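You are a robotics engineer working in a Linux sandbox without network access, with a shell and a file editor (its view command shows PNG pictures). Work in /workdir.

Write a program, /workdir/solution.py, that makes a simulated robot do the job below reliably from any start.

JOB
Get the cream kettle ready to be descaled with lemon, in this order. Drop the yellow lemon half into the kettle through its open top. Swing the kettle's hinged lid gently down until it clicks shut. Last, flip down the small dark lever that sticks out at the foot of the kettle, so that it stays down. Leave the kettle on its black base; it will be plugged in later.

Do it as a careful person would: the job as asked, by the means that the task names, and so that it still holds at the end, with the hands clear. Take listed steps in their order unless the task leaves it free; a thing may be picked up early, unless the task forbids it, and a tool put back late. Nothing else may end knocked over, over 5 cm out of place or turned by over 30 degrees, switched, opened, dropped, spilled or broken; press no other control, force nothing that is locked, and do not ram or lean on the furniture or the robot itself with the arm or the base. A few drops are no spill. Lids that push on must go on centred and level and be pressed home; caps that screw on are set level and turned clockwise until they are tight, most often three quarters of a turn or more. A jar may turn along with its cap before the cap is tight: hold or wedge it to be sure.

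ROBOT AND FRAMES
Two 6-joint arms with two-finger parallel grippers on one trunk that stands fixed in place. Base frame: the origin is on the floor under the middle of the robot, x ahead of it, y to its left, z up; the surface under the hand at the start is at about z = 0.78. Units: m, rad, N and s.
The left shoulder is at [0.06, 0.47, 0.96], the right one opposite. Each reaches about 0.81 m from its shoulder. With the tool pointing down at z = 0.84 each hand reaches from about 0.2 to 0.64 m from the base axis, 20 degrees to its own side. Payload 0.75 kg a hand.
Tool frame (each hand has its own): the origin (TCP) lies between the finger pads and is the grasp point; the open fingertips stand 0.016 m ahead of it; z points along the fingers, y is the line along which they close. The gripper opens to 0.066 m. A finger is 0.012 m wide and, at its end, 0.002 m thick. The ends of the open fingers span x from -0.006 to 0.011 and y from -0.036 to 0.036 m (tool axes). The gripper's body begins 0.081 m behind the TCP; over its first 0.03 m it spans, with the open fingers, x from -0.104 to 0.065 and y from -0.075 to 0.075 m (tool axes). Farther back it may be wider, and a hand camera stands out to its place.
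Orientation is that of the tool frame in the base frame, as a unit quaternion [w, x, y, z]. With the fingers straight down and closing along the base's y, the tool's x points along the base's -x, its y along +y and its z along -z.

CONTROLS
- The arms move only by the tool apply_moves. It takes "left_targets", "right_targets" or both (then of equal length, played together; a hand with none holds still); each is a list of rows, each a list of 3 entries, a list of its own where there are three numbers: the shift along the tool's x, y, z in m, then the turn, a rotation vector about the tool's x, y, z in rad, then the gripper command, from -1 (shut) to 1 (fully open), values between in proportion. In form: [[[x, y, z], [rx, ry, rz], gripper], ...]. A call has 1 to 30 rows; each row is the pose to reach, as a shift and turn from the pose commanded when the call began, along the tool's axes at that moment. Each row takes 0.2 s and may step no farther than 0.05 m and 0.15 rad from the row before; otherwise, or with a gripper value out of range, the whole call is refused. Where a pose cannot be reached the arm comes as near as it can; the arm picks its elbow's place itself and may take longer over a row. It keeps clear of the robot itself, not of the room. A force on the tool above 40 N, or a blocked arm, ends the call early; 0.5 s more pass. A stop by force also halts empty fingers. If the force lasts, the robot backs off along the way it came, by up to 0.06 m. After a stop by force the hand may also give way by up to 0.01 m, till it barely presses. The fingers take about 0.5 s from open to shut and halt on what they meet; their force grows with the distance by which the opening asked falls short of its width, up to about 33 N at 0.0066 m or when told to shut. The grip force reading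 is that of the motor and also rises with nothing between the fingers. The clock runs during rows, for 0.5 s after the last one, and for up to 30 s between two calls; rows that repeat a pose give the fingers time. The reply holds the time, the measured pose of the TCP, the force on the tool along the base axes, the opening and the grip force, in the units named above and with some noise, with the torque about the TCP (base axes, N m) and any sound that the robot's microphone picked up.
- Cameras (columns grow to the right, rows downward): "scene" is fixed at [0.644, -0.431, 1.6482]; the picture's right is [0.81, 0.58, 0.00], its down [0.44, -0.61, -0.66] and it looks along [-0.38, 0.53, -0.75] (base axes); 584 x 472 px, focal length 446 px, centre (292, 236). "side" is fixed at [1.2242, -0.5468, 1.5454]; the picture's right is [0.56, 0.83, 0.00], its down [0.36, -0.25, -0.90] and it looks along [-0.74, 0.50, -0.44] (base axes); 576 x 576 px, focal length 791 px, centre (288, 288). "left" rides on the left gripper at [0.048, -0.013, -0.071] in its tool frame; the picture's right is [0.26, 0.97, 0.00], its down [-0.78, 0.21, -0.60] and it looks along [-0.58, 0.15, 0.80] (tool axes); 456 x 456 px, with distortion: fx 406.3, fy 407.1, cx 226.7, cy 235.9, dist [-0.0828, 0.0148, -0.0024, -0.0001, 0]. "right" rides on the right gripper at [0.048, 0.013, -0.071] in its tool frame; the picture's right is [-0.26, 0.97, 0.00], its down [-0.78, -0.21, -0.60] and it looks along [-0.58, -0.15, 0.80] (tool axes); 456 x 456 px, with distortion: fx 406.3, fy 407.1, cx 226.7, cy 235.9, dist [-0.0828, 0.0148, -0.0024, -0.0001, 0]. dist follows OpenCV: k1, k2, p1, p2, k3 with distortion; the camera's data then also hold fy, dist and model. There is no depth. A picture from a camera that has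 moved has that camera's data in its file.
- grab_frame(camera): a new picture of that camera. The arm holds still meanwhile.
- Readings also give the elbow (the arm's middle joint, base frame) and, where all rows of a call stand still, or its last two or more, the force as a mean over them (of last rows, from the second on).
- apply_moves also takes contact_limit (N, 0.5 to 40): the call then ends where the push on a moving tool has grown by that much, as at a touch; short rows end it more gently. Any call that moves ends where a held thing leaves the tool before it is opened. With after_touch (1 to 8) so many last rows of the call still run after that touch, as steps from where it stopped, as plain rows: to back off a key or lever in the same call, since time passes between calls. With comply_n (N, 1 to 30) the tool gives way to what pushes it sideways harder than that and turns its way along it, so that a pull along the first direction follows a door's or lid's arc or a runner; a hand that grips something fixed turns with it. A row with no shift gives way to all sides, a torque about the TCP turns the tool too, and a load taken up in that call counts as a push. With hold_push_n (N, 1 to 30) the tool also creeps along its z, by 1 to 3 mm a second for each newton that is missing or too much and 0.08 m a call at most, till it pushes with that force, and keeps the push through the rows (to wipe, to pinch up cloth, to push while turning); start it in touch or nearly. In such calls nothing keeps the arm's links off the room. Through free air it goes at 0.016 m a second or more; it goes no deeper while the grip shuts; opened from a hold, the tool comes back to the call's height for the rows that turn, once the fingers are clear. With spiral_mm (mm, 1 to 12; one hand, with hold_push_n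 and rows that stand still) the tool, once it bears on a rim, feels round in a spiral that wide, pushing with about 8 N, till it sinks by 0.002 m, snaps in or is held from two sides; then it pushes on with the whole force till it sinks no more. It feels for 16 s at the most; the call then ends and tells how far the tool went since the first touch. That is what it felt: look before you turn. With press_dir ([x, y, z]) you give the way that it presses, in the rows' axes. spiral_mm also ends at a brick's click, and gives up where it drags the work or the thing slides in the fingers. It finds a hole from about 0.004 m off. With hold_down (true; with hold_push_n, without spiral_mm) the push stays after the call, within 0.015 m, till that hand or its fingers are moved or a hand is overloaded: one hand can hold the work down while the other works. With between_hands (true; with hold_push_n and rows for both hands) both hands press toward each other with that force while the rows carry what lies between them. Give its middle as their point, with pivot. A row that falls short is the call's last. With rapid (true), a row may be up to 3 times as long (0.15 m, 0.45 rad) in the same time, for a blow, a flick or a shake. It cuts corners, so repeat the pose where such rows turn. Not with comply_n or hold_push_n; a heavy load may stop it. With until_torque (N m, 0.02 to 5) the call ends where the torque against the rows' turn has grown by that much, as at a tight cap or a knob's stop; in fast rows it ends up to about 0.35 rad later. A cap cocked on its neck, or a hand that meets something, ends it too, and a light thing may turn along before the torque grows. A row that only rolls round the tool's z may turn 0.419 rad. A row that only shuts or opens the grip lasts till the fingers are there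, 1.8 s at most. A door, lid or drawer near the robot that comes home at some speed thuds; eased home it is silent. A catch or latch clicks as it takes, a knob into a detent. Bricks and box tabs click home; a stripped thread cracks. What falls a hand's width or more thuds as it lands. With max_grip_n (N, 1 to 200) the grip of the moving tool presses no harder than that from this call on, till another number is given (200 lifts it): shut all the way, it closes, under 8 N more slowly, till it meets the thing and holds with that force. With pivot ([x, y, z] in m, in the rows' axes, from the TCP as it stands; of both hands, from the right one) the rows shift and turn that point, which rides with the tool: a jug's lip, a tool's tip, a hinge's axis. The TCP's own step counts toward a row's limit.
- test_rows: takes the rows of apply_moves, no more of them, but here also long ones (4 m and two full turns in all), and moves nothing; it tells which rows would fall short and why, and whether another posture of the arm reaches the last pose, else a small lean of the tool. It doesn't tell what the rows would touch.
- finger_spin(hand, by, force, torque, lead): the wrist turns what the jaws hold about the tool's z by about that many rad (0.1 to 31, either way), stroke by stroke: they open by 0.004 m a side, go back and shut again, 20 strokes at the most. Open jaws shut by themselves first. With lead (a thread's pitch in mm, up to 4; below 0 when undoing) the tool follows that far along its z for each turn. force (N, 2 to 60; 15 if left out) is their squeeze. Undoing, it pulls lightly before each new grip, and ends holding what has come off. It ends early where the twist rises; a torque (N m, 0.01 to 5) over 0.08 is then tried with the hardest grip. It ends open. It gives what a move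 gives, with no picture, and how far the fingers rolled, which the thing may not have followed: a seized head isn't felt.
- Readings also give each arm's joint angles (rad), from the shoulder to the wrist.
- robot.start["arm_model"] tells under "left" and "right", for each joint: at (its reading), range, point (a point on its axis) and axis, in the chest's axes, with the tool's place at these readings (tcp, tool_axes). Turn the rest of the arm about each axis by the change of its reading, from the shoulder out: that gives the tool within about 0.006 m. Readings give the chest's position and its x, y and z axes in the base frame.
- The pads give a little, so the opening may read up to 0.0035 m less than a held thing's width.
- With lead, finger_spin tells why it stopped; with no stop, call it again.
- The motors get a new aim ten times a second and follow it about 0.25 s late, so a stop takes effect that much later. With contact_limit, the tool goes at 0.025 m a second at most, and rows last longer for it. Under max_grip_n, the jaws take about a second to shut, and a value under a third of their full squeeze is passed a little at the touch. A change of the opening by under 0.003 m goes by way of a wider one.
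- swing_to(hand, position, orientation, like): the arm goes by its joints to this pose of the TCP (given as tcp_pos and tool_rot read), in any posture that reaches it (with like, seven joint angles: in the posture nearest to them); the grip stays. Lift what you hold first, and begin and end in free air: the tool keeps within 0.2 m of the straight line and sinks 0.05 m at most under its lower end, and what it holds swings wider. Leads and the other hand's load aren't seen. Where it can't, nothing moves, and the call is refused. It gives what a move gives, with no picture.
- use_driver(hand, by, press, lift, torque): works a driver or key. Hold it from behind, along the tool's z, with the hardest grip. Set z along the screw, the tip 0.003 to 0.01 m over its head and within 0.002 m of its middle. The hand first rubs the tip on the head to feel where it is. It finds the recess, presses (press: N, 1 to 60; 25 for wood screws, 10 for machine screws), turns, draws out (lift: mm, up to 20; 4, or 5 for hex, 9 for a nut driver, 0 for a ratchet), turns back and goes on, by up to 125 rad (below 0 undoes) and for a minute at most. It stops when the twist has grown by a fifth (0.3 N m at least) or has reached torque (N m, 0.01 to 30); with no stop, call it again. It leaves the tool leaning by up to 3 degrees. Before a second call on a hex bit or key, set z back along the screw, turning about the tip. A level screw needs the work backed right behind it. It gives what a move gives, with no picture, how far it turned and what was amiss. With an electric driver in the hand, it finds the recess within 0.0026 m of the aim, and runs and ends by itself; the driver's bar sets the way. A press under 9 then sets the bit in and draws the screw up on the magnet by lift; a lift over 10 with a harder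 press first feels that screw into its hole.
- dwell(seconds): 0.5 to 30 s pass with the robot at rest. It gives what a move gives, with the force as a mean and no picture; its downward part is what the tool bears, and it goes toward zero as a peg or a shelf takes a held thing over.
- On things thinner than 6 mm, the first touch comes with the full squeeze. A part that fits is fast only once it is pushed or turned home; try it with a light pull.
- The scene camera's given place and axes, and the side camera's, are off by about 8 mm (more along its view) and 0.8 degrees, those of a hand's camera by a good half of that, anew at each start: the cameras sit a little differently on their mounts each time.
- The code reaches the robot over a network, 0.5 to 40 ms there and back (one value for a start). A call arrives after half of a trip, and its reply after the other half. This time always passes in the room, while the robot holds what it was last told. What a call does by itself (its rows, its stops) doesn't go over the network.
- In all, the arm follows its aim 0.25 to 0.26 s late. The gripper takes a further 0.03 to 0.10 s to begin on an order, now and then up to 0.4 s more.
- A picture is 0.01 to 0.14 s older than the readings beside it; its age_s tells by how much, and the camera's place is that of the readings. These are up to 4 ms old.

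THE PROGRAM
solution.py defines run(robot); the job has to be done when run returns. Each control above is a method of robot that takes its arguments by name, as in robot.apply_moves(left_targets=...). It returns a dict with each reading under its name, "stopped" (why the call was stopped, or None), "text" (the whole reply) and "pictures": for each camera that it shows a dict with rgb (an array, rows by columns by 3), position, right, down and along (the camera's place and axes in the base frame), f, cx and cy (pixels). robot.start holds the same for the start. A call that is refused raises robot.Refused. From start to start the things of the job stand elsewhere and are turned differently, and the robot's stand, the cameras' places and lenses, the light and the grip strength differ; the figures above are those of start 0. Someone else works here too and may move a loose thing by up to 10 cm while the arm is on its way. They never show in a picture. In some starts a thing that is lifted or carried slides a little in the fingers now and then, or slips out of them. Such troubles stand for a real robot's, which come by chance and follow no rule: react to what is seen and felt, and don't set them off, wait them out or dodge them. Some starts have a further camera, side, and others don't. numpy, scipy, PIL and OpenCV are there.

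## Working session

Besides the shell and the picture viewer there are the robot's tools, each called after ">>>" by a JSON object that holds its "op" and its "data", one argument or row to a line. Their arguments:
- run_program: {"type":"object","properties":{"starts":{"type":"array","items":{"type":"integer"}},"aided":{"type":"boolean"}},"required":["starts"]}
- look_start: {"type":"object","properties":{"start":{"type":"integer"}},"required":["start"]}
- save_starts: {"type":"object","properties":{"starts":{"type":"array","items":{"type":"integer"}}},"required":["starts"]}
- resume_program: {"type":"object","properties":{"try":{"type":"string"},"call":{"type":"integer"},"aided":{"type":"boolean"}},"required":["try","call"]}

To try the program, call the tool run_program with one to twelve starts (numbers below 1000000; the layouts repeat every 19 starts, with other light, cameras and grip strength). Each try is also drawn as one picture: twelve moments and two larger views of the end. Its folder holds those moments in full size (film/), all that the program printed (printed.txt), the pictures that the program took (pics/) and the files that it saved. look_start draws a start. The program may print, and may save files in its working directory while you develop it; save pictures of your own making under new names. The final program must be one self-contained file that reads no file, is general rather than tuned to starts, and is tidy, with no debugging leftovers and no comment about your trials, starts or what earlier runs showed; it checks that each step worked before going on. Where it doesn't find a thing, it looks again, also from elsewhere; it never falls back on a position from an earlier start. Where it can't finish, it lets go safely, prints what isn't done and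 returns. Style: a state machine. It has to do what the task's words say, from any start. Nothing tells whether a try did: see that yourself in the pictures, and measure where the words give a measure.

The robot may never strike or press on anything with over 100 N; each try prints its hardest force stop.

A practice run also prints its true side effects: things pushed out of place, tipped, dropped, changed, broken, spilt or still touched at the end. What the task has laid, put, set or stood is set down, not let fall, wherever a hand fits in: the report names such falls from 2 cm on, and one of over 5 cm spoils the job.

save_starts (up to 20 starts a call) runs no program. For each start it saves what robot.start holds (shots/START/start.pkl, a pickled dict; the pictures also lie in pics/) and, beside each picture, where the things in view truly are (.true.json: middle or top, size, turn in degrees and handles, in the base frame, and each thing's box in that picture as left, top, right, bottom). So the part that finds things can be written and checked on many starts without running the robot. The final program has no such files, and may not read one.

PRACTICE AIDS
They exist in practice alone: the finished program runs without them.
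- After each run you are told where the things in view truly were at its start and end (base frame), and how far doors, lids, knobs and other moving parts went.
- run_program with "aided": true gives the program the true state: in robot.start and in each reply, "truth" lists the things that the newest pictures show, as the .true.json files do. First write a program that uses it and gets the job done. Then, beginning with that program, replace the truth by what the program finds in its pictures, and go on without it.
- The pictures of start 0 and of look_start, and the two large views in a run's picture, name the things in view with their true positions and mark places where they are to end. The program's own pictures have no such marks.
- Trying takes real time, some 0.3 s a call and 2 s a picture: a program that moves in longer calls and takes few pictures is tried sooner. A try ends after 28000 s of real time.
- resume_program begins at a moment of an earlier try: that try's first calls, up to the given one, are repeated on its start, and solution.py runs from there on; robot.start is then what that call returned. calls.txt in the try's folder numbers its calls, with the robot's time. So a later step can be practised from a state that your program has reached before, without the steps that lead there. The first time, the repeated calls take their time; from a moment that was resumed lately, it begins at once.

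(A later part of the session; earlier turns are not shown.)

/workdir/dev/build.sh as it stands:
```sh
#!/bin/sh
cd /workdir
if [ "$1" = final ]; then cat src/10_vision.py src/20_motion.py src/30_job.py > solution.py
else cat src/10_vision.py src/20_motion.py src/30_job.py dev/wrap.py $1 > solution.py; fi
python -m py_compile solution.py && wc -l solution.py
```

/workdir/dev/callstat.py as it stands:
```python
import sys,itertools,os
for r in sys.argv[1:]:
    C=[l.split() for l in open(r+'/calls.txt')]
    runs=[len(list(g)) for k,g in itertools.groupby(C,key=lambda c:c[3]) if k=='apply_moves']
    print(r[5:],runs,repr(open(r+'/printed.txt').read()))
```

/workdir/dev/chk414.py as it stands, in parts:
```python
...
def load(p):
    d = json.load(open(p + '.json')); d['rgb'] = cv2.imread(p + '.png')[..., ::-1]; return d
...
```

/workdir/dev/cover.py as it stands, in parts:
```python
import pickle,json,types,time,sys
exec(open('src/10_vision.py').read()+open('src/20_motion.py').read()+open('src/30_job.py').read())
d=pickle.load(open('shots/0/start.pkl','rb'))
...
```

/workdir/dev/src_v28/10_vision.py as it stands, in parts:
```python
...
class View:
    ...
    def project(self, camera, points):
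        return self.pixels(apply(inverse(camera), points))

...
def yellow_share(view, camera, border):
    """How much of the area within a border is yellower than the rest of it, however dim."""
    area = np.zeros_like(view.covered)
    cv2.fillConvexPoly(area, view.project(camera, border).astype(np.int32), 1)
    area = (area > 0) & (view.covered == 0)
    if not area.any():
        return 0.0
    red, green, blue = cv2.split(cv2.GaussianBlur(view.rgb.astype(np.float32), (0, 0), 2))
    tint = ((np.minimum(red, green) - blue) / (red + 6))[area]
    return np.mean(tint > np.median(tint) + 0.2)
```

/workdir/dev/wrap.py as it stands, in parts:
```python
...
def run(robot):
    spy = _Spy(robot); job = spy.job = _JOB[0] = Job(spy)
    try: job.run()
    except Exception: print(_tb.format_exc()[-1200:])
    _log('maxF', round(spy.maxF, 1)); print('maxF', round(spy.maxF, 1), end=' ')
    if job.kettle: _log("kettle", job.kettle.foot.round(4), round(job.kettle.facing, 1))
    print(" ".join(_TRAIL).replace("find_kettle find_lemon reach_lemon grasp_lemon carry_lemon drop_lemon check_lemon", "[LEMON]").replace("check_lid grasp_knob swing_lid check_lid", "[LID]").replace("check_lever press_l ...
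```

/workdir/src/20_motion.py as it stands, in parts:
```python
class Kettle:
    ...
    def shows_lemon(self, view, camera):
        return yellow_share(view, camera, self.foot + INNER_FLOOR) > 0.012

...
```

View /workdir/dev/m119.png

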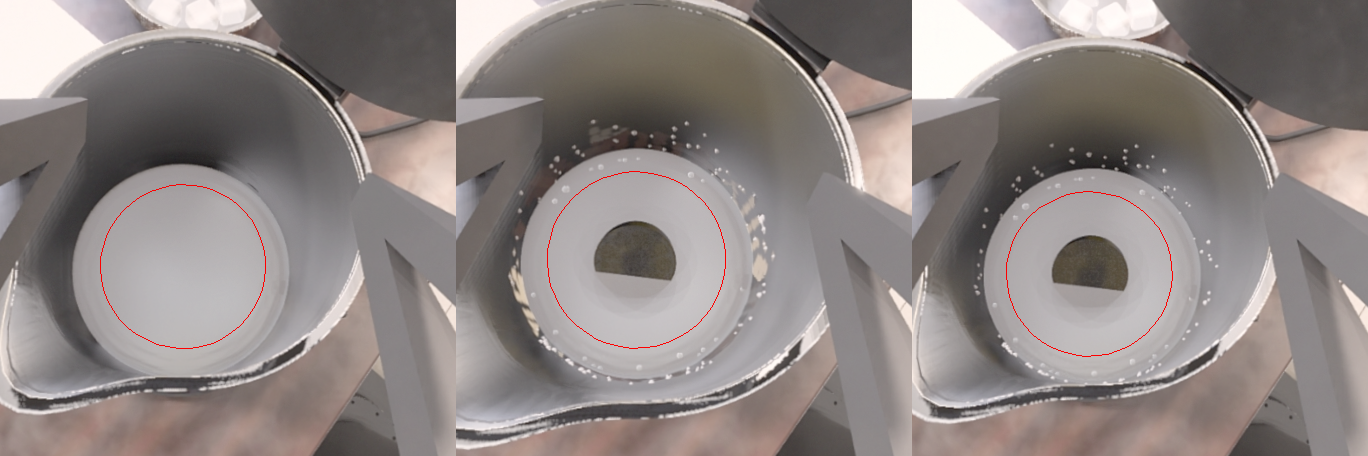

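```bash
cd /workdir && cat > dev/peekstat.py <<'E'
import pickle, numpy as np, cv2, glob, re
src=open('src/10_vision.py').read()+open('src/20_motion.py').read()
g={}; exec(src,g)
rows=[]
for f in sorted(glob.glob('runs/*/log.txt')):
    t=open(f).read()
    ms=[(int(m.group(1)),float(m.group(2))) for m in re.finditer(r'fit(\d+) q=[^\n]*\n\s+yellow share ([0-9.]+)',t)]
    if not ms: continue
    try: rec={r['n']:r for r in pickle.load(open(f.replace('log.txt','fits.pkl'),'rb'))}
    except Exception: continue
    for n,old in ms:
        r=rec[n]
        v=g['View'].__new__(g['View']); v.focal,v.middle,v.rgb,v.covered=r['focal'],r['middle'],r['rgb'],r['covered']
        area=np.zeros_like(v.covered); cv2.fillConvexPoly(area,v.project(r['fit'][0],g['INNER_FLOOR']).astype(np.int32),1)
        area=(area>0)&(v.covered==0)
        R,G,B=cv2.split(cv2.GaussianBlur(v.rgb.astype(np.float32),(0,0),2))
        tint=((np.minimum(R,G)-B)/(R+6))[area]
        rows.append((np.percentile(tint,98.8)-np.median(tint),old,np.median(R[area]),f.split('/')[1],n))
rows.sort()
for r in rows[:22]: print('%.3f old=%.3f R=%.0f %s %d'%r)
print(len(rows), np.percentile([r[0] for r in rows],[25,50,75]).round(2))
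E
python dev/peekstat.py
```

```text
0.017 old=0.000 R=145 031_start119 8
0.022 old=0.000 R=135 031_start123 6
0.023 old=0.000 R=117 031_start118 5
0.025 old=0.000 R=138 031_start122 5
0.025 old=0.000 R=138 018_start111 4
0.028 old=0.000 R=134 018_start107 4
0.196 old=0.010 R=144 031_start119 12
0.228 old=0.048 R=139 031_start119 14
0.278 old=0.094 R=142 028_start111 5
0.302 old=0.049 R=155 014_start204 5
0.304 old=0.051 R=155 019_start204 5
0.313 old=0.039 R=140 012_start211 7
0.313 old=0.042 R=147 017_start222 5
0.317 old=0.101 R=106 031_start117 5
0.317 old=0.056 R=153 013_start204 5
0.328 old=0.059 R=150 012_start204 5
0.328 old=0.059 R=140 014_start221 5
0.329 old=0.060 R=153 016_start204 5
0.335 old=0.041 R=149 015_start211 5
0.338 old=0.054 R=112 012_start201 5
0.339 old=0.048 R=150 019_start216 8
0.342 old=0.046 R=159 014_start216 8
113 [0.37 0.44 0.49]
```

```bash
cd /workdir && sed -i 's/tint > np.median(tint) + 0.2)/tint > np.median(tint) + 0.1)/' src/10_vision.py && grep -n "np.median(tint)" src/10_vision.py && python dev/mkfaults.py 124=late0.1 125=late0.25 126=late0.4 127=late0.55 128=late0.6 129=late0.7 130=middrop0.3 131=middrop0.55 132=middrop0.8 133=late0.45 134=late0.0 135=late0.5 && dev/build.sh dev/x_faults.py
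```

```text
513:    return np.mean(tint > np.median(tint) + 0.1)
1466 solution.py
```

>>> {"op": "run_program", "data": {
  "starts": [124,125,126,127,128,129,130,131,132,133,134,135],
  "aided": true
}}

```text
start 124: the program ran to its end; ended at 195 s after 119 calls; force stops 0; side effects: none; picture: runs/032_start124/film.png
truly, at the start (base frame, m): lemon half middle [0.469, 0.21, 0.797], turned -79.0 degrees; kettle middle [0.52, -0.032, 0.894], turned -90.0 degrees; kettle lid middle [0.521, -0.053, 1.052], turned to 81.8 degrees (shut 0.0, open 82.0); kettle switch middle [0.423, -0.056, 0.818], turned to 0.0 degrees (shut 0.0, open 14.0)
truly, at the end (base frame, m): lemon half middle [0.528, -0.007, 0.827], turned -125.0 degrees; kettle middle [0.514, -0.029, 0.894], turned -93.0 degrees; kettle lid middle [0.516, -0.001, 0.995], turned to -0.0 degrees (shut 0.0, open 82.0); kettle switch middle [0.418, -0.048, 0.809], turned to 14.0 degrees (shut 0.0, open 14.0); kettle base plug middle [0.488, -0.33, 0.801], turned -90.0 degrees
truly, parts that move: kettle lid turns from 0 (shut) to 82 (open) degrees: 81.8 at the start, -0 to 81.9 on the way, -0 at the end; kettle switch turns from 0 (shut) to 14 (open) degrees: 0 at the start, 0 to 14 on the way, 14 at the end; right table drawer slides from 0 (shut) to 320 (open) mm: 0 at the start, 0 to 0 on the way, 0 at the end
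MODE late0.1 CARRY_LEMON: the left arm stopped: stopped in row 11 (left hand): the held thing left the tool; the commanded pose is now the measured one
maxF 24.8 find_kettle find_lemon reach_lemon grasp_lemon recover find_lemon reach_lemon grasp_lemon carry_lemon drop_lemon check_lemon [LID] [LEVER]

start 125: the program ran to its end; ended at 233 s after 143 calls; force stops 0; side effects: none; picture: runs/032_start125/film.png
truly, at the start (base frame, m): lemon half middle [0.407, 0.1, 0.797], turned 135.0 degrees; kettle middle [0.47, -0.081, 0.894], turned -90.0 degrees; kettle lid middle [0.471, -0.103, 1.052], turned to 81.8 degrees (shut 0.0, open 82.0); kettle switch middle [0.373, -0.106, 0.818], turned to 0.0 degrees (shut 0.0, open 14.0); ribbed glass middle [0.4, 0.82, 1.388], turned -90.0 degrees; kettle base cord middle [0.451, -0.251, 0.789]; kettle base plug middle [0.438, -0.38, 0.801], turned -90.0 degrees
truly, at the end (base frame, m): lemon half middle [0.48, -0.066, 0.827], turned -81.0 degrees; kettle middle [0.469, -0.079, 0.894], turned -91.0 degrees; kettle lid middle [0.47, -0.051, 0.995], turned to -0.0 degrees (shut 0.0, open 82.0); kettle switch middle [0.373, -0.1, 0.809], turned to 14.0 degrees (shut 0.0, open 14.0); kettle base plug middle [0.438, -0.38, 0.801], turned -90.0 degrees; kettle base cord middle [0.451, -0.251, 0.789]
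truly, parts that move: kettle lid turns from 0 (shut) to 82 (open) degrees: 81.8 at the start, -0 to 82 on the way, -0 at the end; kettle switch turns from 0 (shut) to 14 (open) degrees: 0 at the start, 0 to 14 on the way, 14 at the end; right table drawer slides from 0 (shut) to 320 (open) mm: 0 at the start, 0 to 0 on the way, 0 at the end; left table drawer slides from 0 (shut) to 320 (open) mm: 0 at the start, 0 to 0 on the way, 0 at the end
MODE late0.25 CARRY_LEMON: injected drop
GRASP_LEMON: the left arm stopped: stopped in row 4 (left hand): the held thing left the tool; the commanded pose is now the measured one
maxF 22.1 find_kettle find_lemon reach_lemon grasp_lemon recover check_lemon find_lemon reach_lemon grasp_lemon recover find_lemon reach_lemon grasp_lemon carry_lemon drop_lemon check_lemon [LID] [LEVER]

start 126: the program ran to its end; ended at 201 s after 122 calls; force stops 0; side effects: none; picture: runs/032_start126/film.png
truly, at the start (base frame, m): lemon half middle [0.388, 0.199, 0.797], turned -44.0 degrees; kettle middle [0.47, -0.031, 0.894], turned -90.0 degrees; kettle lid middle [0.471, -0.053, 1.052], turned to 81.8 degrees (shut 0.0, open 82.0); kettle switch middle [0.373, -0.056, 0.818], turned to 0.0 degrees (shut 0.0, open 14.0); kettle base plug middle [0.438, -0.33, 0.801], turned -90.0 degrees
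truly, at the end (base frame, m): lemon half middle [0.51, -0.025, 0.827], turned -18.0 degrees; kettle middle [0.47, -0.03, 0.894], turned -91.0 degrees; kettle lid middle [0.471, -0.002, 0.995], turned to -0.0 degrees (shut 0.0, open 82.0); kettle switch middle [0.374, -0.052, 0.809], turned to 14.0 degrees (shut 0.0, open 14.0); kettle base plug middle [0.438, -0.33, 0.801], turned -90.0 degrees
truly, parts that move: kettle lid turns from 0 (shut) to 82 (open) degrees: 81.8 at the start, -0 to 81.9 on the way, -0 at the end; kettle switch turns from 0 (shut) to 14 (open) degrees: 0 at the start, 0 to 14 on the way, 14 at the end
MODE late0.4 CARRY_LEMON: injected drop
maxF 23.6 find_kettle find_lemon reach_lemon grasp_lemon recover check_lemon find_lemon reach_lemon grasp_lemon carry_lemon drop_lemon check_lemon [LID] [LEVER]

start 127: the program ran to its end; ended at 204 s after 124 calls; force stops 0; side effects: none; picture: runs/032_start127/film.png
truly, at the start (base frame, m): lemon half middle [0.455, 0.203, 0.797], turned 124.0 degrees; kettle middle [0.47, -0.082, 0.894], turned -90.0 degrees; kettle lid middle [0.471, -0.103, 1.052], turned to 81.8 degrees (shut 0.0, open 82.0); kettle switch middle [0.373, -0.106, 0.818], turned to 0.0 degrees (shut 0.0, open 14.0); kettle base cord middle [0.451, -0.251, 0.789]
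truly, at the end (base frame, m): lemon half middle [0.464, -0.04, 0.826], turned -99.0 degrees; kettle middle [0.468, -0.079, 0.894], turned -92.0 degrees; kettle lid middle [0.47, -0.051, 0.995], turned to -0.0 degrees (shut 0.0, open 82.0); kettle switch middle [0.372, -0.099, 0.809], turned to 14.0 degrees (shut 0.0, open 14.0); kettle base plug middle [0.438, -0.38, 0.801], turned -90.0 degrees; kettle base cord middle [0.451, -0.251, 0.789]
truly, parts that move: kettle lid turns from 0 (shut) to 82 (open) degrees: 81.8 at the start, -0 to 81.8 on the way, -0 at the end; kettle switch turns from 0 (shut) to 14 (open) degrees: 0 at the start, 0 to 14 on the way, 14 at the end; right table drawer slides from 0 (shut) to 320 (open) mm: 0 at the start, 0 to 0 on the way, 0 at the end
MODE late0.55 CARRY_LEMON: injected drop
maxF 26.0 find_kettle find_lemon reach_lemon grasp_lemon recover check_lemon find_lemon reach_lemon grasp_lemon carry_lemon drop_lemon check_lemon [LID] [LEVER]

start 128: the program ran to its end; ended at 128 s after 86 calls; force stops 0; side effects: lemon half on the floor; picture: runs/032_start128/film.png
truly, at the start (base frame, m): lemon half middle [0.397, 0.173, 0.797], turned -149.0 degrees; kettle middle [0.47, -0.081, 0.894], turned -90.0 degrees; kettle lid middle [0.471, -0.103, 1.052], turned to 81.8 degrees (shut 0.0, open 82.0); kettle switch middle [0.373, -0.106, 0.818], turned to 0.0 degrees (shut 0.0, open 14.0); kettle base cord middle [0.451, -0.251, 0.789]; kettle base plug middle [0.438, -0.38, 0.801], turned -90.0 degrees; kettle base middle [0.47, -0.05, 0.791], turned -90.0 degrees
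truly, at the end (base frame, m): kettle middle [0.47, -0.081, 0.894], turned -90.0 degrees; kettle lid middle [0.471, -0.103, 1.052], turned to 81.8 degrees (shut 0.0, open 82.0); kettle switch middle [0.373, -0.106, 0.818], turned to 0.0 degrees (shut 0.0, open 14.0); kettle base plug middle [0.438, -0.38, 0.801], turned -90.0 degrees; kettle base cord middle [0.451, -0.251, 0.789]
truly, parts that move: kettle lid turns from 0 (shut) to 82 (open) degrees: 81.8 at the start, 81.8 to 81.8 on the way, 81.8 at the end; kettle switch turns from 0 (shut) to 14 (open) degrees: 0 at the start, 0 to 0 on the way, 0 at the end; right table drawer slides from 0 (shut) to 320 (open) mm: 0 at the start, 0 to 0 on the way, 0 at the end
MODE late0.6 CARRY_LEMON: injected drop
The lemon is nowhere in sight.
Not done: the lemon is not in the kettle.
Not done: the lid is not shut.
Not done: the lever is not down.
maxF 24.4 find_kettle find_lemon reach_lemon grasp_lemon recover check_lemon find_lemon check_lemon find_lemon finish

start 129: the program ran to its end; ended at 232 s after 144 calls; force stops 0; side effects: none; picture: runs/032_start129/film.png
truly, at the start (base frame, m): lemon half middle [0.357, 0.13, 0.797], turned -33.0 degrees; kettle middle [0.42, -0.131, 0.894], turned -90.0 degrees; kettle lid middle [0.421, -0.153, 1.052], turned to 81.8 degrees (shut 0.0, open 82.0); kettle switch middle [0.323, -0.156, 0.818], turned to 0.0 degrees (shut 0.0, open 14.0); kettle base cord middle [0.401, -0.301, 0.789]; kettle base middle [0.42, -0.1, 0.791], turned -90.0 degrees; kettle base plug middle [0.388, -0.43, 0.801], turned -90.0 degrees
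truly, at the end (base frame, m): lemon half middle [0.398, -0.105, 0.826], turned 103.0 degrees; kettle middle [0.419, -0.131, 0.894], turned -90.0 degrees; kettle lid middle [0.42, -0.103, 0.995], turned to -0.0 degrees (shut 0.0, open 82.0); kettle switch middle [0.324, -0.154, 0.809], turned to 14.0 degrees (shut 0.0, open 14.0); kettle base plug middle [0.388, -0.43, 0.801], turned -90.0 degrees; kettle base cord middle [0.401, -0.301, 0.789]
truly, parts that move: kettle lid turns from 0 (shut) to 82 (open) degrees: 81.8 at the start, -0 to 82 on the way, -0 at the end; kettle switch turns from 0 (shut) to 14 (open) degrees: 0 at the start, 0 to 14 on the way, 14 at the end
MODE late0.7 CARRY_LEMON: injected drop
maxF 28.7 find_kettle find_lemon reach_lemon grasp_lemon recover check_lemon find_lemon reach_lemon find_lemon reach_lemon grasp_lemon carry_lemon drop_lemon check_lemon [LID] [LEVER]

start 130: the program ran to its end; ended at 204 s after 127 calls; force stops 0; side effects: none; picture: runs/032_start130/film.png
truly, at the start (base frame, m): lemon half middle [0.454, 0.151, 0.797], turned -174.0 degrees; kettle middle [0.42, -0.081, 0.894], turned -90.0 degrees; kettle lid middle [0.421, -0.103, 1.052], turned to 81.8 degrees (shut 0.0, open 82.0); kettle switch middle [0.323, -0.106, 0.818], turned to 0.0 degrees (shut 0.0, open 14.0); kettle base cord middle [0.401, -0.251, 0.789]; kettle base middle [0.42, -0.05, 0.791], turned -90.0 degrees
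truly, at the end (base frame, m): lemon half middle [0.433, -0.072, 0.827], turned 168.0 degrees; kettle middle [0.419, -0.081, 0.894], turned -92.0 degrees; kettle lid middle [0.42, -0.053, 0.995], turned to -0.0 degrees (shut 0.0, open 82.0); kettle switch middle [0.322, -0.101, 0.809], turned to 14.0 degrees (shut 0.0, open 14.0); kettle base plug middle [0.388, -0.38, 0.801], turned -90.0 degrees; kettle base cord middle [0.401, -0.251, 0.789]
truly, parts that move: kettle lid turns from 0 (shut) to 82 (open) degrees: 81.8 at the start, -0 to 82 on the way, -0 at the end; kettle switch turns from 0 (shut) to 14 (open) degrees: 0 at the start, 0 to 14 on the way, 14 at the end
MODE middrop0.3 CARRY_LEMON: injected drop
maxF 21.3 find_kettle find_lemon reach_lemon grasp_lemon reach_lemon grasp_lemon recover find_lemon reach_lemon grasp_lemon carry_lemon drop_lemon check_lemon [LID] [LEVER]

start 131: the program ran to its end; ended at 211 s after 132 calls; force stops 0; side effects: none; picture: runs/032_start131/film.png
truly, at the start (base frame, m): lemon half middle [0.355, 0.241, 0.797], turned -49.0 degrees; kettle middle [0.42, -0.082, 0.894], turned -90.0 degrees; kettle lid middle [0.421, -0.103, 1.052], turned to 81.8 degrees (shut 0.0, open 82.0); kettle switch middle [0.323, -0.106, 0.818], turned to 0.0 degrees (shut 0.0, open 14.0); kettle base cord middle [0.401, -0.251, 0.789]; ribbed glass middle [0.35, 0.82, 1.388], turned -90.0 degrees; kettle base plug middle [0.388, -0.38, 0.801], turned -90.0 degrees; kettle base middle [0.42, -0.05, 0.791], turned -90.0 degrees; ribbed glass middle [0.45, 0.82, 1.388], turned -90.0 degrees
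truly, at the end (base frame, m): lemon half middle [0.428, -0.07, 0.827], turned -16.0 degrees; kettle middle [0.419, -0.08, 0.894], turned -89.0 degrees; kettle lid middle [0.419, -0.052, 0.995], turned to -0.0 degrees (shut 0.0, open 82.0); kettle switch middle [0.324, -0.105, 0.809], turned to 14.0 degrees (shut 0.0, open 14.0); kettle base plug middle [0.388, -0.38, 0.801], turned -90.0 degrees; kettle base cord middle [0.401, -0.251, 0.789]; black grape middle [0.574, 0.44, 0.791], turned -83.0 degrees
truly, parts that move: kettle lid turns from 0 (shut) to 82 (open) degrees: 81.8 at the start, -0 to 82 on the way, -0 at the end; kettle switch turns from 0 (shut) to 14 (open) degrees: 0 at the start, 0 to 14 on the way, 14 at the end; left table drawer slides from 0 (shut) to 320 (open) mm: 0 at the start, 0 to 0 on the way, 0 at the end; right table drawer slides from 0 (shut) to 320 (open) mm: 0 at the start, 0 to 0 on the way, 0 at the end
MODE middrop0.55 CARRY_LEMON: injected drop
maxF 23.9 find_kettle find_lemon reach_lemon grasp_lemon recover find_lemon reach_lemon grasp_lemon find_lemon reach_lemon grasp_lemon carry_lemon drop_lemon check_lemon [LID] [LEVER]

start 132: the program ran to its end; ended at 221 s after 137 calls; force stops 0; side effects: none; picture: runs/032_start132/film.png
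truly, at the start (base frame, m): lemon half middle [0.353, 0.095, 0.797], turned -163.0 degrees; kettle middle [0.42, -0.082, 0.894], turned -90.0 degrees; kettle lid middle [0.421, -0.103, 1.052], turned to 81.8 degrees (shut 0.0, open 82.0); kettle switch middle [0.323, -0.106, 0.818], turned to 0.0 degrees (shut 0.0, open 14.0); kettle base middle [0.42, -0.05, 0.791], turned -90.0 degrees; kettle base cord middle [0.401, -0.251, 0.789]
truly, at the end (base frame, m): lemon half middle [0.43, -0.077, 0.827], turned -177.0 degrees; kettle middle [0.421, -0.078, 0.894], turned -90.0 degrees; kettle lid middle [0.421, -0.05, 0.995], turned to -0.0 degrees (shut 0.0, open 82.0); kettle switch middle [0.325, -0.101, 0.809], turned to 14.0 degrees (shut 0.0, open 14.0); kettle base plug middle [0.388, -0.38, 0.801], turned -90.0 degrees; kettle base cord middle [0.401, -0.251, 0.789]
truly, parts that move: kettle lid turns from 0 (shut) to 82 (open) degrees: 81.8 at the start, -0 to 81.9 on the way, -0 at the end; kettle switch turns from 0 (shut) to 14 (open) degrees: 0 at the start, 0 to 14 on the way, 14 at the end; right table drawer slides from 0 (shut) to 320 (open) mm: 0 at the start, 0 to 0 on the way, 0 at the end
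MODE middrop0.8 CARRY_LEMON: injected drop
maxF 25.0 find_kettle find_lemon reach_lemon grasp_lemon reach_lemon grasp_lemon recover check_lemon find_lemon reach_lemon grasp_lemon carry_lemon drop_lemon check_lemon [LID] [LEVER]

start 133: the program ran to its end; ended at 203 s after 126 calls; force stops 0; side effects: none; picture: runs/032_start133/film.png
truly, at the start (base frame, m): lemon half middle [0.487, 0.147, 0.797], turned 91.0 degrees; kettle middle [0.47, -0.132, 0.894], turned -90.0 degrees; kettle lid middle [0.471, -0.153, 1.052], turned to 81.8 degrees (shut 0.0, open 82.0); kettle switch middle [0.373, -0.156, 0.818], turned to 0.0 degrees (shut 0.0, open 14.0); kettle base cord middle [0.451, -0.301, 0.789]; kettle base middle [0.47, -0.1, 0.791], turned -90.0 degrees
truly, at the end (base frame, m): lemon half middle [0.478, -0.136, 0.827], turned 52.0 degrees; kettle middle [0.469, -0.129, 0.894], turned -92.0 degrees; kettle lid middle [0.47, -0.101, 0.995], turned to -0.0 degrees (shut 0.0, open 82.0); kettle switch middle [0.373, -0.149, 0.809], turned to 14.0 degrees (shut 0.0, open 14.0); kettle base plug middle [0.438, -0.43, 0.801], turned -90.0 degrees; kettle base cord middle [0.451, -0.301, 0.789]
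truly, parts that move: kettle lid turns from 0 (shut) to 82 (open) degrees: 81.8 at the start, -0 to 82 on the way, -0 at the end; kettle switch turns from 0 (shut) to 14 (open) degrees: 0 at the start, 0 to 14 on the way, 14 at the end
MODE late0.45 CARRY_LEMON: injected drop
maxF 24.0 find_kettle find_lemon reach_lemon grasp_lemon recover check_lemon find_lemon reach_lemon grasp_lemon carry_lemon drop_lemon check_lemon [LID] [LEVER]

start 134: the program ran to its end; ended at 223 s after 132 calls; force stops 0; side effects: none; picture: runs/032_start134/film.png
truly, at the start (base frame, m): lemon half middle [0.459, 0.249, 0.797], turned -152.0 degrees; kettle middle [0.47, -0.081, 0.894], turned -90.0 degrees; kettle lid middle [0.471, -0.103, 1.052], turned to 81.8 degrees (shut 0.0, open 82.0); kettle switch middle [0.373, -0.106, 0.818], turned to 0.0 degrees (shut 0.0, open 14.0); kettle base middle [0.47, -0.05, 0.791], turned -90.0 degrees
truly, at the end (base frame, m): lemon half middle [0.468, -0.047, 0.827], turned 178.0 degrees; kettle middle [0.464, -0.079, 0.894], turned -95.0 degrees; kettle lid middle [0.467, -0.051, 0.995], turned to -0.0 degrees (shut 0.0, open 82.0); kettle switch middle [0.367, -0.094, 0.809], turned to 14.0 degrees (shut 0.0, open 14.0); kettle base plug middle [0.438, -0.38, 0.801], turned -90.0 degrees; kettle base cord middle [0.451, -0.251, 0.788]
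truly, parts that move: kettle lid turns from 0 (shut) to 82 (open) degrees: 81.8 at the start, 0 to 82 on the way, -0 at the end; kettle switch turns from 0 (shut) to 14 (open) degrees: 0 at the start, 0 to 14 on the way, 14 at the end; right table drawer slides from 0 (shut) to 320 (open) mm: 0 at the start, 0 to 0 on the way, 0 at the end
MODE late0.0 CARRY_LEMON: injected drop
maxF 24.8 find_kettle find_lemon reach_lemon grasp_lemon reach_lemon grasp_lemon recover check_lemon find_lemon reach_lemon grasp_lemon carry_lemon drop_lemon check_lemon [LID] [LEVER]

start 135: the program ran to its end; ended at 192 s after 118 calls; force stops 0; side effects: none; picture: runs/032_start135/film.png
truly, at the start (base frame, m): lemon half middle [0.466, 0.121, 0.797], turned 78.0 degrees; kettle middle [0.52, -0.081, 0.894], turned -90.0 degrees; kettle lid middle [0.521, -0.103, 1.052], turned to 81.8 degrees (shut 0.0, open 82.0); kettle switch middle [0.423, -0.106, 0.818], turned to 0.0 degrees (shut 0.0, open 14.0)
truly, at the end (base frame, m): lemon half middle [0.523, -0.062, 0.827], turned 79.0 degrees; kettle middle [0.52, -0.08, 0.894], turned -91.0 degrees; kettle lid middle [0.521, -0.052, 0.995], turned to -0.0 degrees (shut 0.0, open 82.0); kettle switch middle [0.424, -0.102, 0.809], turned to 14.0 degrees (shut 0.0, open 14.0); kettle base plug middle [0.488, -0.38, 0.801], turned -90.0 degrees; kettle base cord middle [0.501, -0.251, 0.788]
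truly, parts that move: kettle lid turns from 0 (shut) to 82 (open) degrees: 81.8 at the start, -0 to 82 on the way, -0 at the end; kettle switch turns from 0 (shut) to 14 (open) degrees: 0 at the start, 0 to 14 on the way, 14 at the end; right table drawer slides from 0 (shut) to 320 (open) mm: 0 at the start, 0 to 0 on the way, 0 at the end
MODE late0.5 CARRY_LEMON: the left arm stopped: stopped in row 9 (left hand): the held thing left the tool; the commanded pose is now the measured one
maxF 23.4 find_kettle find_lemon reach_lemon grasp_lemon recover find_lemon reach_lemon grasp_lemon carry_lemon drop_lemon check_lemon [LID] [LEVER]
```

```bash
cd /workdir && dev/build.sh final && cp solution.py dev/solution_v29_final.py && cp -r src dev/src_v29 && grep -c -i -E "injected|_Spy|truth|open\(|imwrite|pickle" solution.py; awk 'length>120' solution.py | wc -l; (python -m pyflakes solution.py 2>&1 || true) | head
```

```text
1291 solution.py
0
0
python3.13: No module named pyflakes
```

>>> {"op": "run_program", "data": {
  "starts": [500,501,502,503,504,505,506,507,508,509]
}}

```text
start 500: the program ran to its end; ended at 158 s after 95 calls; force stops 0; side effects: none; picture: runs/033_start500/film.png
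truly, at the start (base frame, m): lemon half middle [0.397, 0.236, 0.797], turned -108.0 degrees; kettle middle [0.42, -0.081, 0.894], turned -90.0 degrees; kettle lid middle [0.421, -0.103, 1.052], turned to 81.8 degrees (shut 0.0, open 82.0); kettle switch middle [0.323, -0.106, 0.818], turned to 0.0 degrees (shut 0.0, open 14.0); kettle base cord middle [0.401, -0.251, 0.789]; kettle base middle [0.42, -0.05, 0.791], turned -90.0 degrees; kettle base plug middle [0.388, -0.38, 0.801], turned -90.0 degrees
truly, at the end (base frame, m): lemon half middle [0.428, -0.069, 0.827], turned -121.0 degrees; kettle middle [0.417, -0.079, 0.894], turned -92.0 degrees; kettle lid middle [0.419, -0.051, 0.995], turned to -0.0 degrees (shut 0.0, open 82.0); kettle switch middle [0.321, -0.098, 0.809], turned to 14.0 degrees (shut 0.0, open 14.0); kettle base plug middle [0.388, -0.38, 0.801], turned -90.0 degrees; kettle base cord middle [0.401, -0.251, 0.788]; black grape middle [0.565, 0.464, 0.79], turned -174.0 degrees; black grape middle [0.56, 0.491, 0.791], turned 67.0 degrees
truly, parts that move: kettle lid turns from 0 (shut) to 82 (open) degrees: 81.8 at the start, -0 to 81.8 on the way, -0 at the end; kettle switch turns from 0 (shut) to 14 (open) degrees: 0 at the start, 0 to 14 on the way, 14 at the end; right table drawer slides from 0 (shut) to 320 (open) mm: 0 at the start, 0 to 0 on the way, 0 at the end

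start 501: the program ran to its end; ended at 175 s after 107 calls; force stops 0; side effects: none; picture: runs/033_start501/film.png
truly, at the start (base frame, m): lemon half middle [0.526, 0.193, 0.797], turned -11.0 degrees; kettle middle [0.52, -0.082, 0.894], turned -90.0 degrees; kettle lid middle [0.521, -0.103, 1.052], turned to 81.8 degrees (shut 0.0, open 82.0); kettle switch middle [0.423, -0.106, 0.818], turned to 0.0 degrees (shut 0.0, open 14.0); ribbed glass middle [0.45, 0.82, 1.388], turned -90.0 degrees
truly, at the end (base frame, m): lemon half middle [0.534, -0.073, 0.827], turned -44.0 degrees; kettle middle [0.52, -0.081, 0.894], turned -90.0 degrees; kettle lid middle [0.52, -0.053, 0.995], turned to -0.0 degrees (shut 0.0, open 82.0); kettle switch middle [0.424, -0.104, 0.809], turned to 14.0 degrees (shut 0.0, open 14.0); kettle base plug middle [0.488, -0.38, 0.801], turned -90.0 degrees
truly, parts that move: kettle lid turns from 0 (shut) to 82 (open) degrees: 81.8 at the start, 0 to 81.9 on the way, -0 at the end; kettle switch turns from 0 (shut) to 14 (open) degrees: 0 at the start, 0 to 14 on the way, 14 at the end; left table drawer slides from 0 (shut) to 320 (open) mm: 0 at the start, 0 to 0 on the way, 0 at the end; right table drawer slides from 0 (shut) to 320 (open) mm: 0 at the start, 0 to 0 on the way, 0 at the end

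start 502: the program ran to its end; ended at 188 s after 116 calls; force stops 0; side effects: none; picture: runs/033_start502/film.png
truly, at the start (base frame, m): lemon half middle [0.437, 0.156, 0.797], turned 130.0 degrees; kettle middle [0.52, -0.132, 0.894], turned -90.0 degrees; kettle lid middle [0.521, -0.153, 1.052], turned to 81.8 degrees (shut 0.0, open 82.0); kettle switch middle [0.423, -0.156, 0.818], turned to 0.0 degrees (shut 0.0, open 14.0)
truly, at the end (base frame, m): lemon half middle [0.552, -0.134, 0.827], turned 141.0 degrees; kettle middle [0.52, -0.131, 0.894], turned -91.0 degrees; kettle lid middle [0.521, -0.103, 0.995], turned to -0.0 degrees (shut 0.0, open 82.0); kettle switch middle [0.424, -0.152, 0.809], turned to 14.0 degrees (shut 0.0, open 14.0); kettle base plug middle [0.488, -0.43, 0.801], turned -90.0 degrees; kettle base cord middle [0.501, -0.301, 0.789]
truly, parts that move: kettle lid turns from 0 (shut) to 82 (open) degrees: 81.8 at the start, -0 to 82 on the way, -0 at the end; kettle switch turns from 0 (shut) to 14 (open) degrees: 0 at the start, 0 to 14 on the way, 14 at the end

start 503: the program ran to its end; ended at 227 s after 140 calls; force stops 0; side effects: none; picture: runs/033_start503/film.png
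truly, at the start (base frame, m): lemon half middle [0.451, 0.089, 0.797], turned 53.0 degrees; kettle middle [0.47, -0.082, 0.894], turned -90.0 degrees; kettle lid middle [0.471, -0.103, 1.052], turned to 81.8 degrees (shut 0.0, open 82.0); kettle switch middle [0.373, -0.106, 0.818], turned to 0.0 degrees (shut 0.0, open 14.0); kettle base cord middle [0.451, -0.251, 0.789]; kettle base plug middle [0.438, -0.38, 0.801], turned -90.0 degrees; kettle base middle [0.47, -0.05, 0.791], turned -90.0 degrees
truly, at the end (base frame, m): lemon half middle [0.483, -0.093, 0.827], turned 42.0 degrees; kettle middle [0.468, -0.078, 0.894], turned -92.0 degrees; kettle lid middle [0.47, -0.05, 0.995], turned to -0.0 degrees (shut 0.0, open 82.0); kettle switch middle [0.372, -0.098, 0.809], turned to 14.0 degrees (shut 0.0, open 14.0); kettle base plug middle [0.438, -0.38, 0.801], turned -90.0 degrees; kettle base cord middle [0.451, -0.251, 0.789]
truly, parts that move: kettle lid turns from 0 (shut) to 82 (open) degrees: 81.8 at the start, -0 to 81.9 on the way, -0 at the end; kettle switch turns from 0 (shut) to 14 (open) degrees: 0 at the start, 0 to 14 on the way, 14 at the end; right table drawer slides from 0 (shut) to 320 (open) mm: 0 at the start, 0 to 0 on the way, 0 at the end
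CARRY_LEMON: the left arm stopped: stopped in row 8 (left hand): the held thing left the tool; the commanded pose is now the measured one

start 504: the program ran to its end; ended at 165 s after 100 calls; force stops 0; side effects: none; picture: runs/033_start504/film.png
truly, at the start (base frame, m): lemon half middle [0.469, 0.21, 0.797], turned -79.0 degrees; kettle middle [0.52, -0.032, 0.894], turned -90.0 degrees; kettle lid middle [0.521, -0.053, 1.052], turned to 81.8 degrees (shut 0.0, open 82.0); kettle switch middle [0.423, -0.056, 0.818], turned to 0.0 degrees (shut 0.0, open 14.0)
truly, at the end (base frame, m): lemon half middle [0.544, -0.03, 0.827], turned -88.0 degrees; kettle middle [0.519, -0.03, 0.894], turned -91.0 degrees; kettle lid middle [0.52, -0.002, 0.995], turned to -0.0 degrees (shut 0.0, open 82.0); kettle switch middle [0.423, -0.052, 0.809], turned to 14.0 degrees (shut 0.0, open 14.0); kettle base plug middle [0.488, -0.33, 0.801], turned -90.0 degrees
truly, parts that move: kettle lid turns from 0 (shut) to 82 (open) degrees: 81.8 at the start, -0 to 82 on the way, -0 at the end; kettle switch turns from 0 (shut) to 14 (open) degrees: 0 at the start, 0 to 14 on the way, 14 at the end; right table drawer slides from 0 (shut) to 320 (open) mm: 0 at the start, 0 to 0 on the way, 0 at the end

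start 505: the program ran to its end; ended at 187 s after 114 calls; force stops 0; side effects: none; picture: runs/033_start505/film.png
truly, at the start (base frame, m): lemon half middle [0.407, 0.1, 0.797], turned 135.0 degrees; kettle middle [0.47, -0.081, 0.894], turned -90.0 degrees; kettle lid middle [0.471, -0.103, 1.052], turned to 81.8 degrees (shut 0.0, open 82.0); kettle switch middle [0.373, -0.106, 0.818], turned to 0.0 degrees (shut 0.0, open 14.0); kettle base middle [0.47, -0.05, 0.791], turned -90.0 degrees
truly, at the end (base frame, m): lemon half middle [0.49, -0.085, 0.827], turned 155.0 degrees; kettle middle [0.468, -0.078, 0.894], turned -93.0 degrees; kettle lid middle [0.47, -0.05, 0.995], turned to -0.0 degrees (shut 0.0, open 82.0); kettle switch middle [0.371, -0.097, 0.809], turned to 14.0 degrees (shut 0.0, open 14.0); kettle base plug middle [0.438, -0.38, 0.801], turned -90.0 degrees; kettle base cord middle [0.451, -0.251, 0.789]
truly, parts that move: kettle lid turns from 0 (shut) to 82 (open) degrees: 81.8 at the start, -0 to 81.8 on the way, -0 at the end; kettle switch turns from 0 (shut) to 14 (open) degrees: 0 at the start, 0 to 14 on the way, 14 at the end; right table drawer slides from 0 (shut) to 320 (open) mm: 0 at the start, 0 to 0 on the way, 0 at the end

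start 506: the program ran to its end; ended at 188 s after 118 calls; force stops 0; side effects: none; picture: runs/033_start506/film.png
truly, at the start (base frame, m): lemon half middle [0.388, 0.199, 0.797], turned -44.0 degrees; kettle middle [0.47, -0.031, 0.894], turned -90.0 degrees; kettle lid middle [0.471, -0.053, 1.052], turned to 81.8 degrees (shut 0.0, open 82.0); kettle switch middle [0.373, -0.056, 0.818], turned to 0.0 degrees (shut 0.0, open 14.0); kettle base plug middle [0.438, -0.33, 0.801], turned -90.0 degrees
truly, at the end (base frame, m): lemon half middle [0.483, -0.021, 0.827], turned -31.0 degrees; kettle middle [0.464, -0.028, 0.894], turned -93.0 degrees; kettle lid middle [0.466, 0.0, 0.995], turned to -0.0 degrees (shut 0.0, open 82.0); kettle switch middle [0.368, -0.047, 0.809], turned to 14.0 degrees (shut 0.0, open 14.0); kettle base plug middle [0.438, -0.33, 0.801], turned -90.0 degrees
truly, parts that move: kettle lid turns from 0 (shut) to 82 (open) degrees: 81.8 at the start, -0 to 82 on the way, -0 at the end; kettle switch turns from 0 (shut) to 14 (open) degrees: 0 at the start, 0 to 14 on the way, 14 at the end
CARRY_LEMON: the left arm stopped: stopped in row 9 (left hand): the held thing left the tool; the commanded pose is now the measured one

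start 507: the program ran to its end; ended at 160 s after 98 calls; force stops 0; side effects: none; picture: runs/033_start507/film.png
truly, at the start (base frame, m): lemon half middle [0.455, 0.203, 0.797], turned 124.0 degrees; kettle middle [0.47, -0.081, 0.894], turned -90.0 degrees; kettle lid middle [0.471, -0.103, 1.052], turned to 81.8 degrees (shut 0.0, open 82.0); kettle switch middle [0.373, -0.106, 0.818], turned to 0.0 degrees (shut 0.0, open 14.0); kettle base cord middle [0.451, -0.251, 0.789]
truly, at the end (base frame, m): lemon half middle [0.488, -0.079, 0.827], turned 120.0 degrees; kettle middle [0.467, -0.077, 0.894], turned -91.0 degrees; kettle lid middle [0.468, -0.049, 0.995], turned to -0.0 degrees (shut 0.0, open 82.0); kettle switch middle [0.371, -0.098, 0.809], turned to 14.0 degrees (shut 0.0, open 14.0); kettle base plug middle [0.438, -0.38, 0.801], turned -90.0 degrees; kettle base cord middle [0.451, -0.251, 0.789]
truly, parts that move: kettle lid turns from 0 (shut) to 82 (open) degrees: 81.8 at the start, -0 to 82 on the way, -0 at the end; kettle switch turns from 0 (shut) to 14 (open) degrees: 0 at the start, 0 to 14 on the way, 14 at the end

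start 508: the program ran to its end; ended at 200 s after 124 calls; force stops 0; side effects: none; picture: runs/033_start508/film.png
truly, at the start (base frame, m): lemon half middle [0.397, 0.173, 0.797], turned -149.0 degrees; kettle middle [0.47, -0.081, 0.894], turned -90.0 degrees; kettle lid middle [0.471, -0.103, 1.052], turned to 81.8 degrees (shut 0.0, open 82.0); kettle switch middle [0.373, -0.106, 0.818], turned to 0.0 degrees (shut 0.0, open 14.0)
truly, at the end (base frame, m): lemon half middle [0.486, -0.047, 0.827], turned -122.0 degrees; kettle middle [0.47, -0.076, 0.894], turned -95.0 degrees; kettle lid middle [0.472, -0.048, 0.995], turned to -0.0 degrees (shut 0.0, open 82.0); kettle switch middle [0.373, -0.092, 0.809], turned to 14.0 degrees (shut 0.0, open 14.0); kettle base plug middle [0.438, -0.38, 0.801], turned -90.0 degrees; kettle base cord middle [0.451, -0.251, 0.789]
truly, parts that move: kettle lid turns from 0 (shut) to 82 (open) degrees: 81.8 at the start, -0 to 81.8 on the way, -0 at the end; kettle switch turns from 0 (shut) to 14 (open) degrees: 0 at the start, 0 to 14 on the way, 14 at the end; right table drawer slides from 0 (shut) to 320 (open) mm: 0 at the start, 0 to 0 on the way, 0 at the end

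start 509: the program ran to its end; ended at 217 s after 135 calls; force stops 0; side effects: none; picture: runs/033_start509/film.png
truly, at the start (base frame, m): lemon half middle [0.357, 0.13, 0.797], turned -33.0 degrees; kettle middle [0.42, -0.132, 0.894], turned -90.0 degrees; kettle lid middle [0.421, -0.153, 1.052], turned to 81.8 degrees (shut 0.0, open 82.0); kettle switch middle [0.323, -0.156, 0.818], turned to 0.0 degrees (shut 0.0, open 14.0); ribbed glass middle [0.35, 0.77, 1.388], turned -90.0 degrees; kettle base cord middle [0.401, -0.301, 0.789]; kettle base middle [0.42, -0.1, 0.791], turned -90.0 degrees; kettle base plug middle [0.388, -0.43, 0.801], turned -90.0 degrees
truly, at the end (base frame, m): lemon half middle [0.431, -0.128, 0.827], turned -16.0 degrees; kettle middle [0.415, -0.128, 0.894], turned -91.0 degrees; kettle lid middle [0.417, -0.1, 0.995], turned to -0.0 degrees (shut 0.0, open 82.0); kettle switch middle [0.319, -0.149, 0.809], turned to 14.0 degrees (shut 0.0, open 14.0); kettle base plug middle [0.388, -0.43, 0.801], turned -90.0 degrees; kettle base cord middle [0.401, -0.301, 0.789]; ribbed glass middle [0.35, 0.77, 1.388], turned -90.0 degrees; black grape middle [0.56, 0.441, 0.791], turned 67.0 degrees; black grape middle [0.565, 0.414, 0.79], turned -174.0 degrees; black grape middle [0.574, 0.39, 0.791], turned -83.0 degrees
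truly, parts that move: kettle lid turns from 0 (shut) to 82 (open) degrees: 81.8 at the start, -0 to 82 on the way, -0 at the end; kettle switch turns from 0 (shut) to 14 (open) degrees: 0 at the start, 0 to 14 on the way, 14 at the end; left table drawer slides from 0 (shut) to 320 (open) mm: 0 at the start, 0 to 0 on the way, 0 at the end; right table drawer slides from 0 (shut) to 320 (open) mm: 0 at the start, 0 to 0 on the way, 0 at the end
GRASP_LEMON: the left arm stopped: stopped in row 4 (left hand): the held thing left the tool; the commanded pose is now the measured one
```

```bash
cd /workdir && python dev/callstat.py runs/033_* | cut -c1-190
```

```text
033_start500 [2, 1, 1, 1, 1, 1, 1, 11, 2, 2, 1, 1, 1, 1, 1, 1, 3, 26, 1, 1, 9, 1] ''
033_start501 [2, 1, 1, 1, 1, 1, 1, 2, 1, 1, 1, 11, 2, 2, 1, 1, 1, 1, 1, 1, 3, 27, 1, 1, 11, 1] ''
033_start502 [2, 1, 1, 1, 1, 1, 1, 11, 2, 2, 1, 1, 1, 1, 1, 1, 4, 8, 1, 4, 28, 1, 1, 11, 1] ''
033_start503 [2, 1, 1, 1, 1, 1, 1, 12, 1, 1, 1, 11, 2, 2, 1, 1, 1, 1, 1, 1, 1, 1, 3, 12, 1, 3, 27, 1, 1, 10, 1] 'CARRY_LEMON: the left arm stopped: stopped in row 8 (left hand): the held thi
033_start504 [2, 1, 1, 1, 1, 1, 1, 12, 2, 2, 1, 1, 1, 1, 1, 1, 4, 27, 1, 1, 11, 1] ''
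033_start505 [2, 1, 1, 1, 1, 1, 1, 11, 2, 2, 1, 1, 1, 1, 1, 1, 3, 9, 1, 4, 27, 1, 1, 10, 1] ''
033_start506 [2, 1, 1, 1, 1, 1, 1, 12, 1, 1, 1, 11, 2, 2, 1, 1, 1, 1, 1, 1, 3, 26, 1, 1, 12, 1] 'CARRY_LEMON: the left arm stopped: stopped in row 9 (left hand): the held thing left the tool
033_start507 [2, 1, 1, 1, 1, 1, 1, 11, 2, 2, 1, 1, 1, 1, 1, 1, 3, 27, 1, 1, 11, 1] ''
033_start508 [2, 1, 1, 1, 1, 1, 1, 2, 1, 1, 11, 2, 2, 1, 1, 1, 1, 1, 1, 3, 8, 1, 4, 31, 1, 1, 10, 1] ''
033_start509 [2, 1, 1, 1, 1, 1, 1, 11, 1, 1, 1, 12, 2, 2, 1, 1, 1, 1, 1, 1, 4, 8, 1, 4, 27, 1, 1, 11, 1] 'GRASP_LEMON: the left arm stopped: stopped in row 4 (left hand): the held thing left
```

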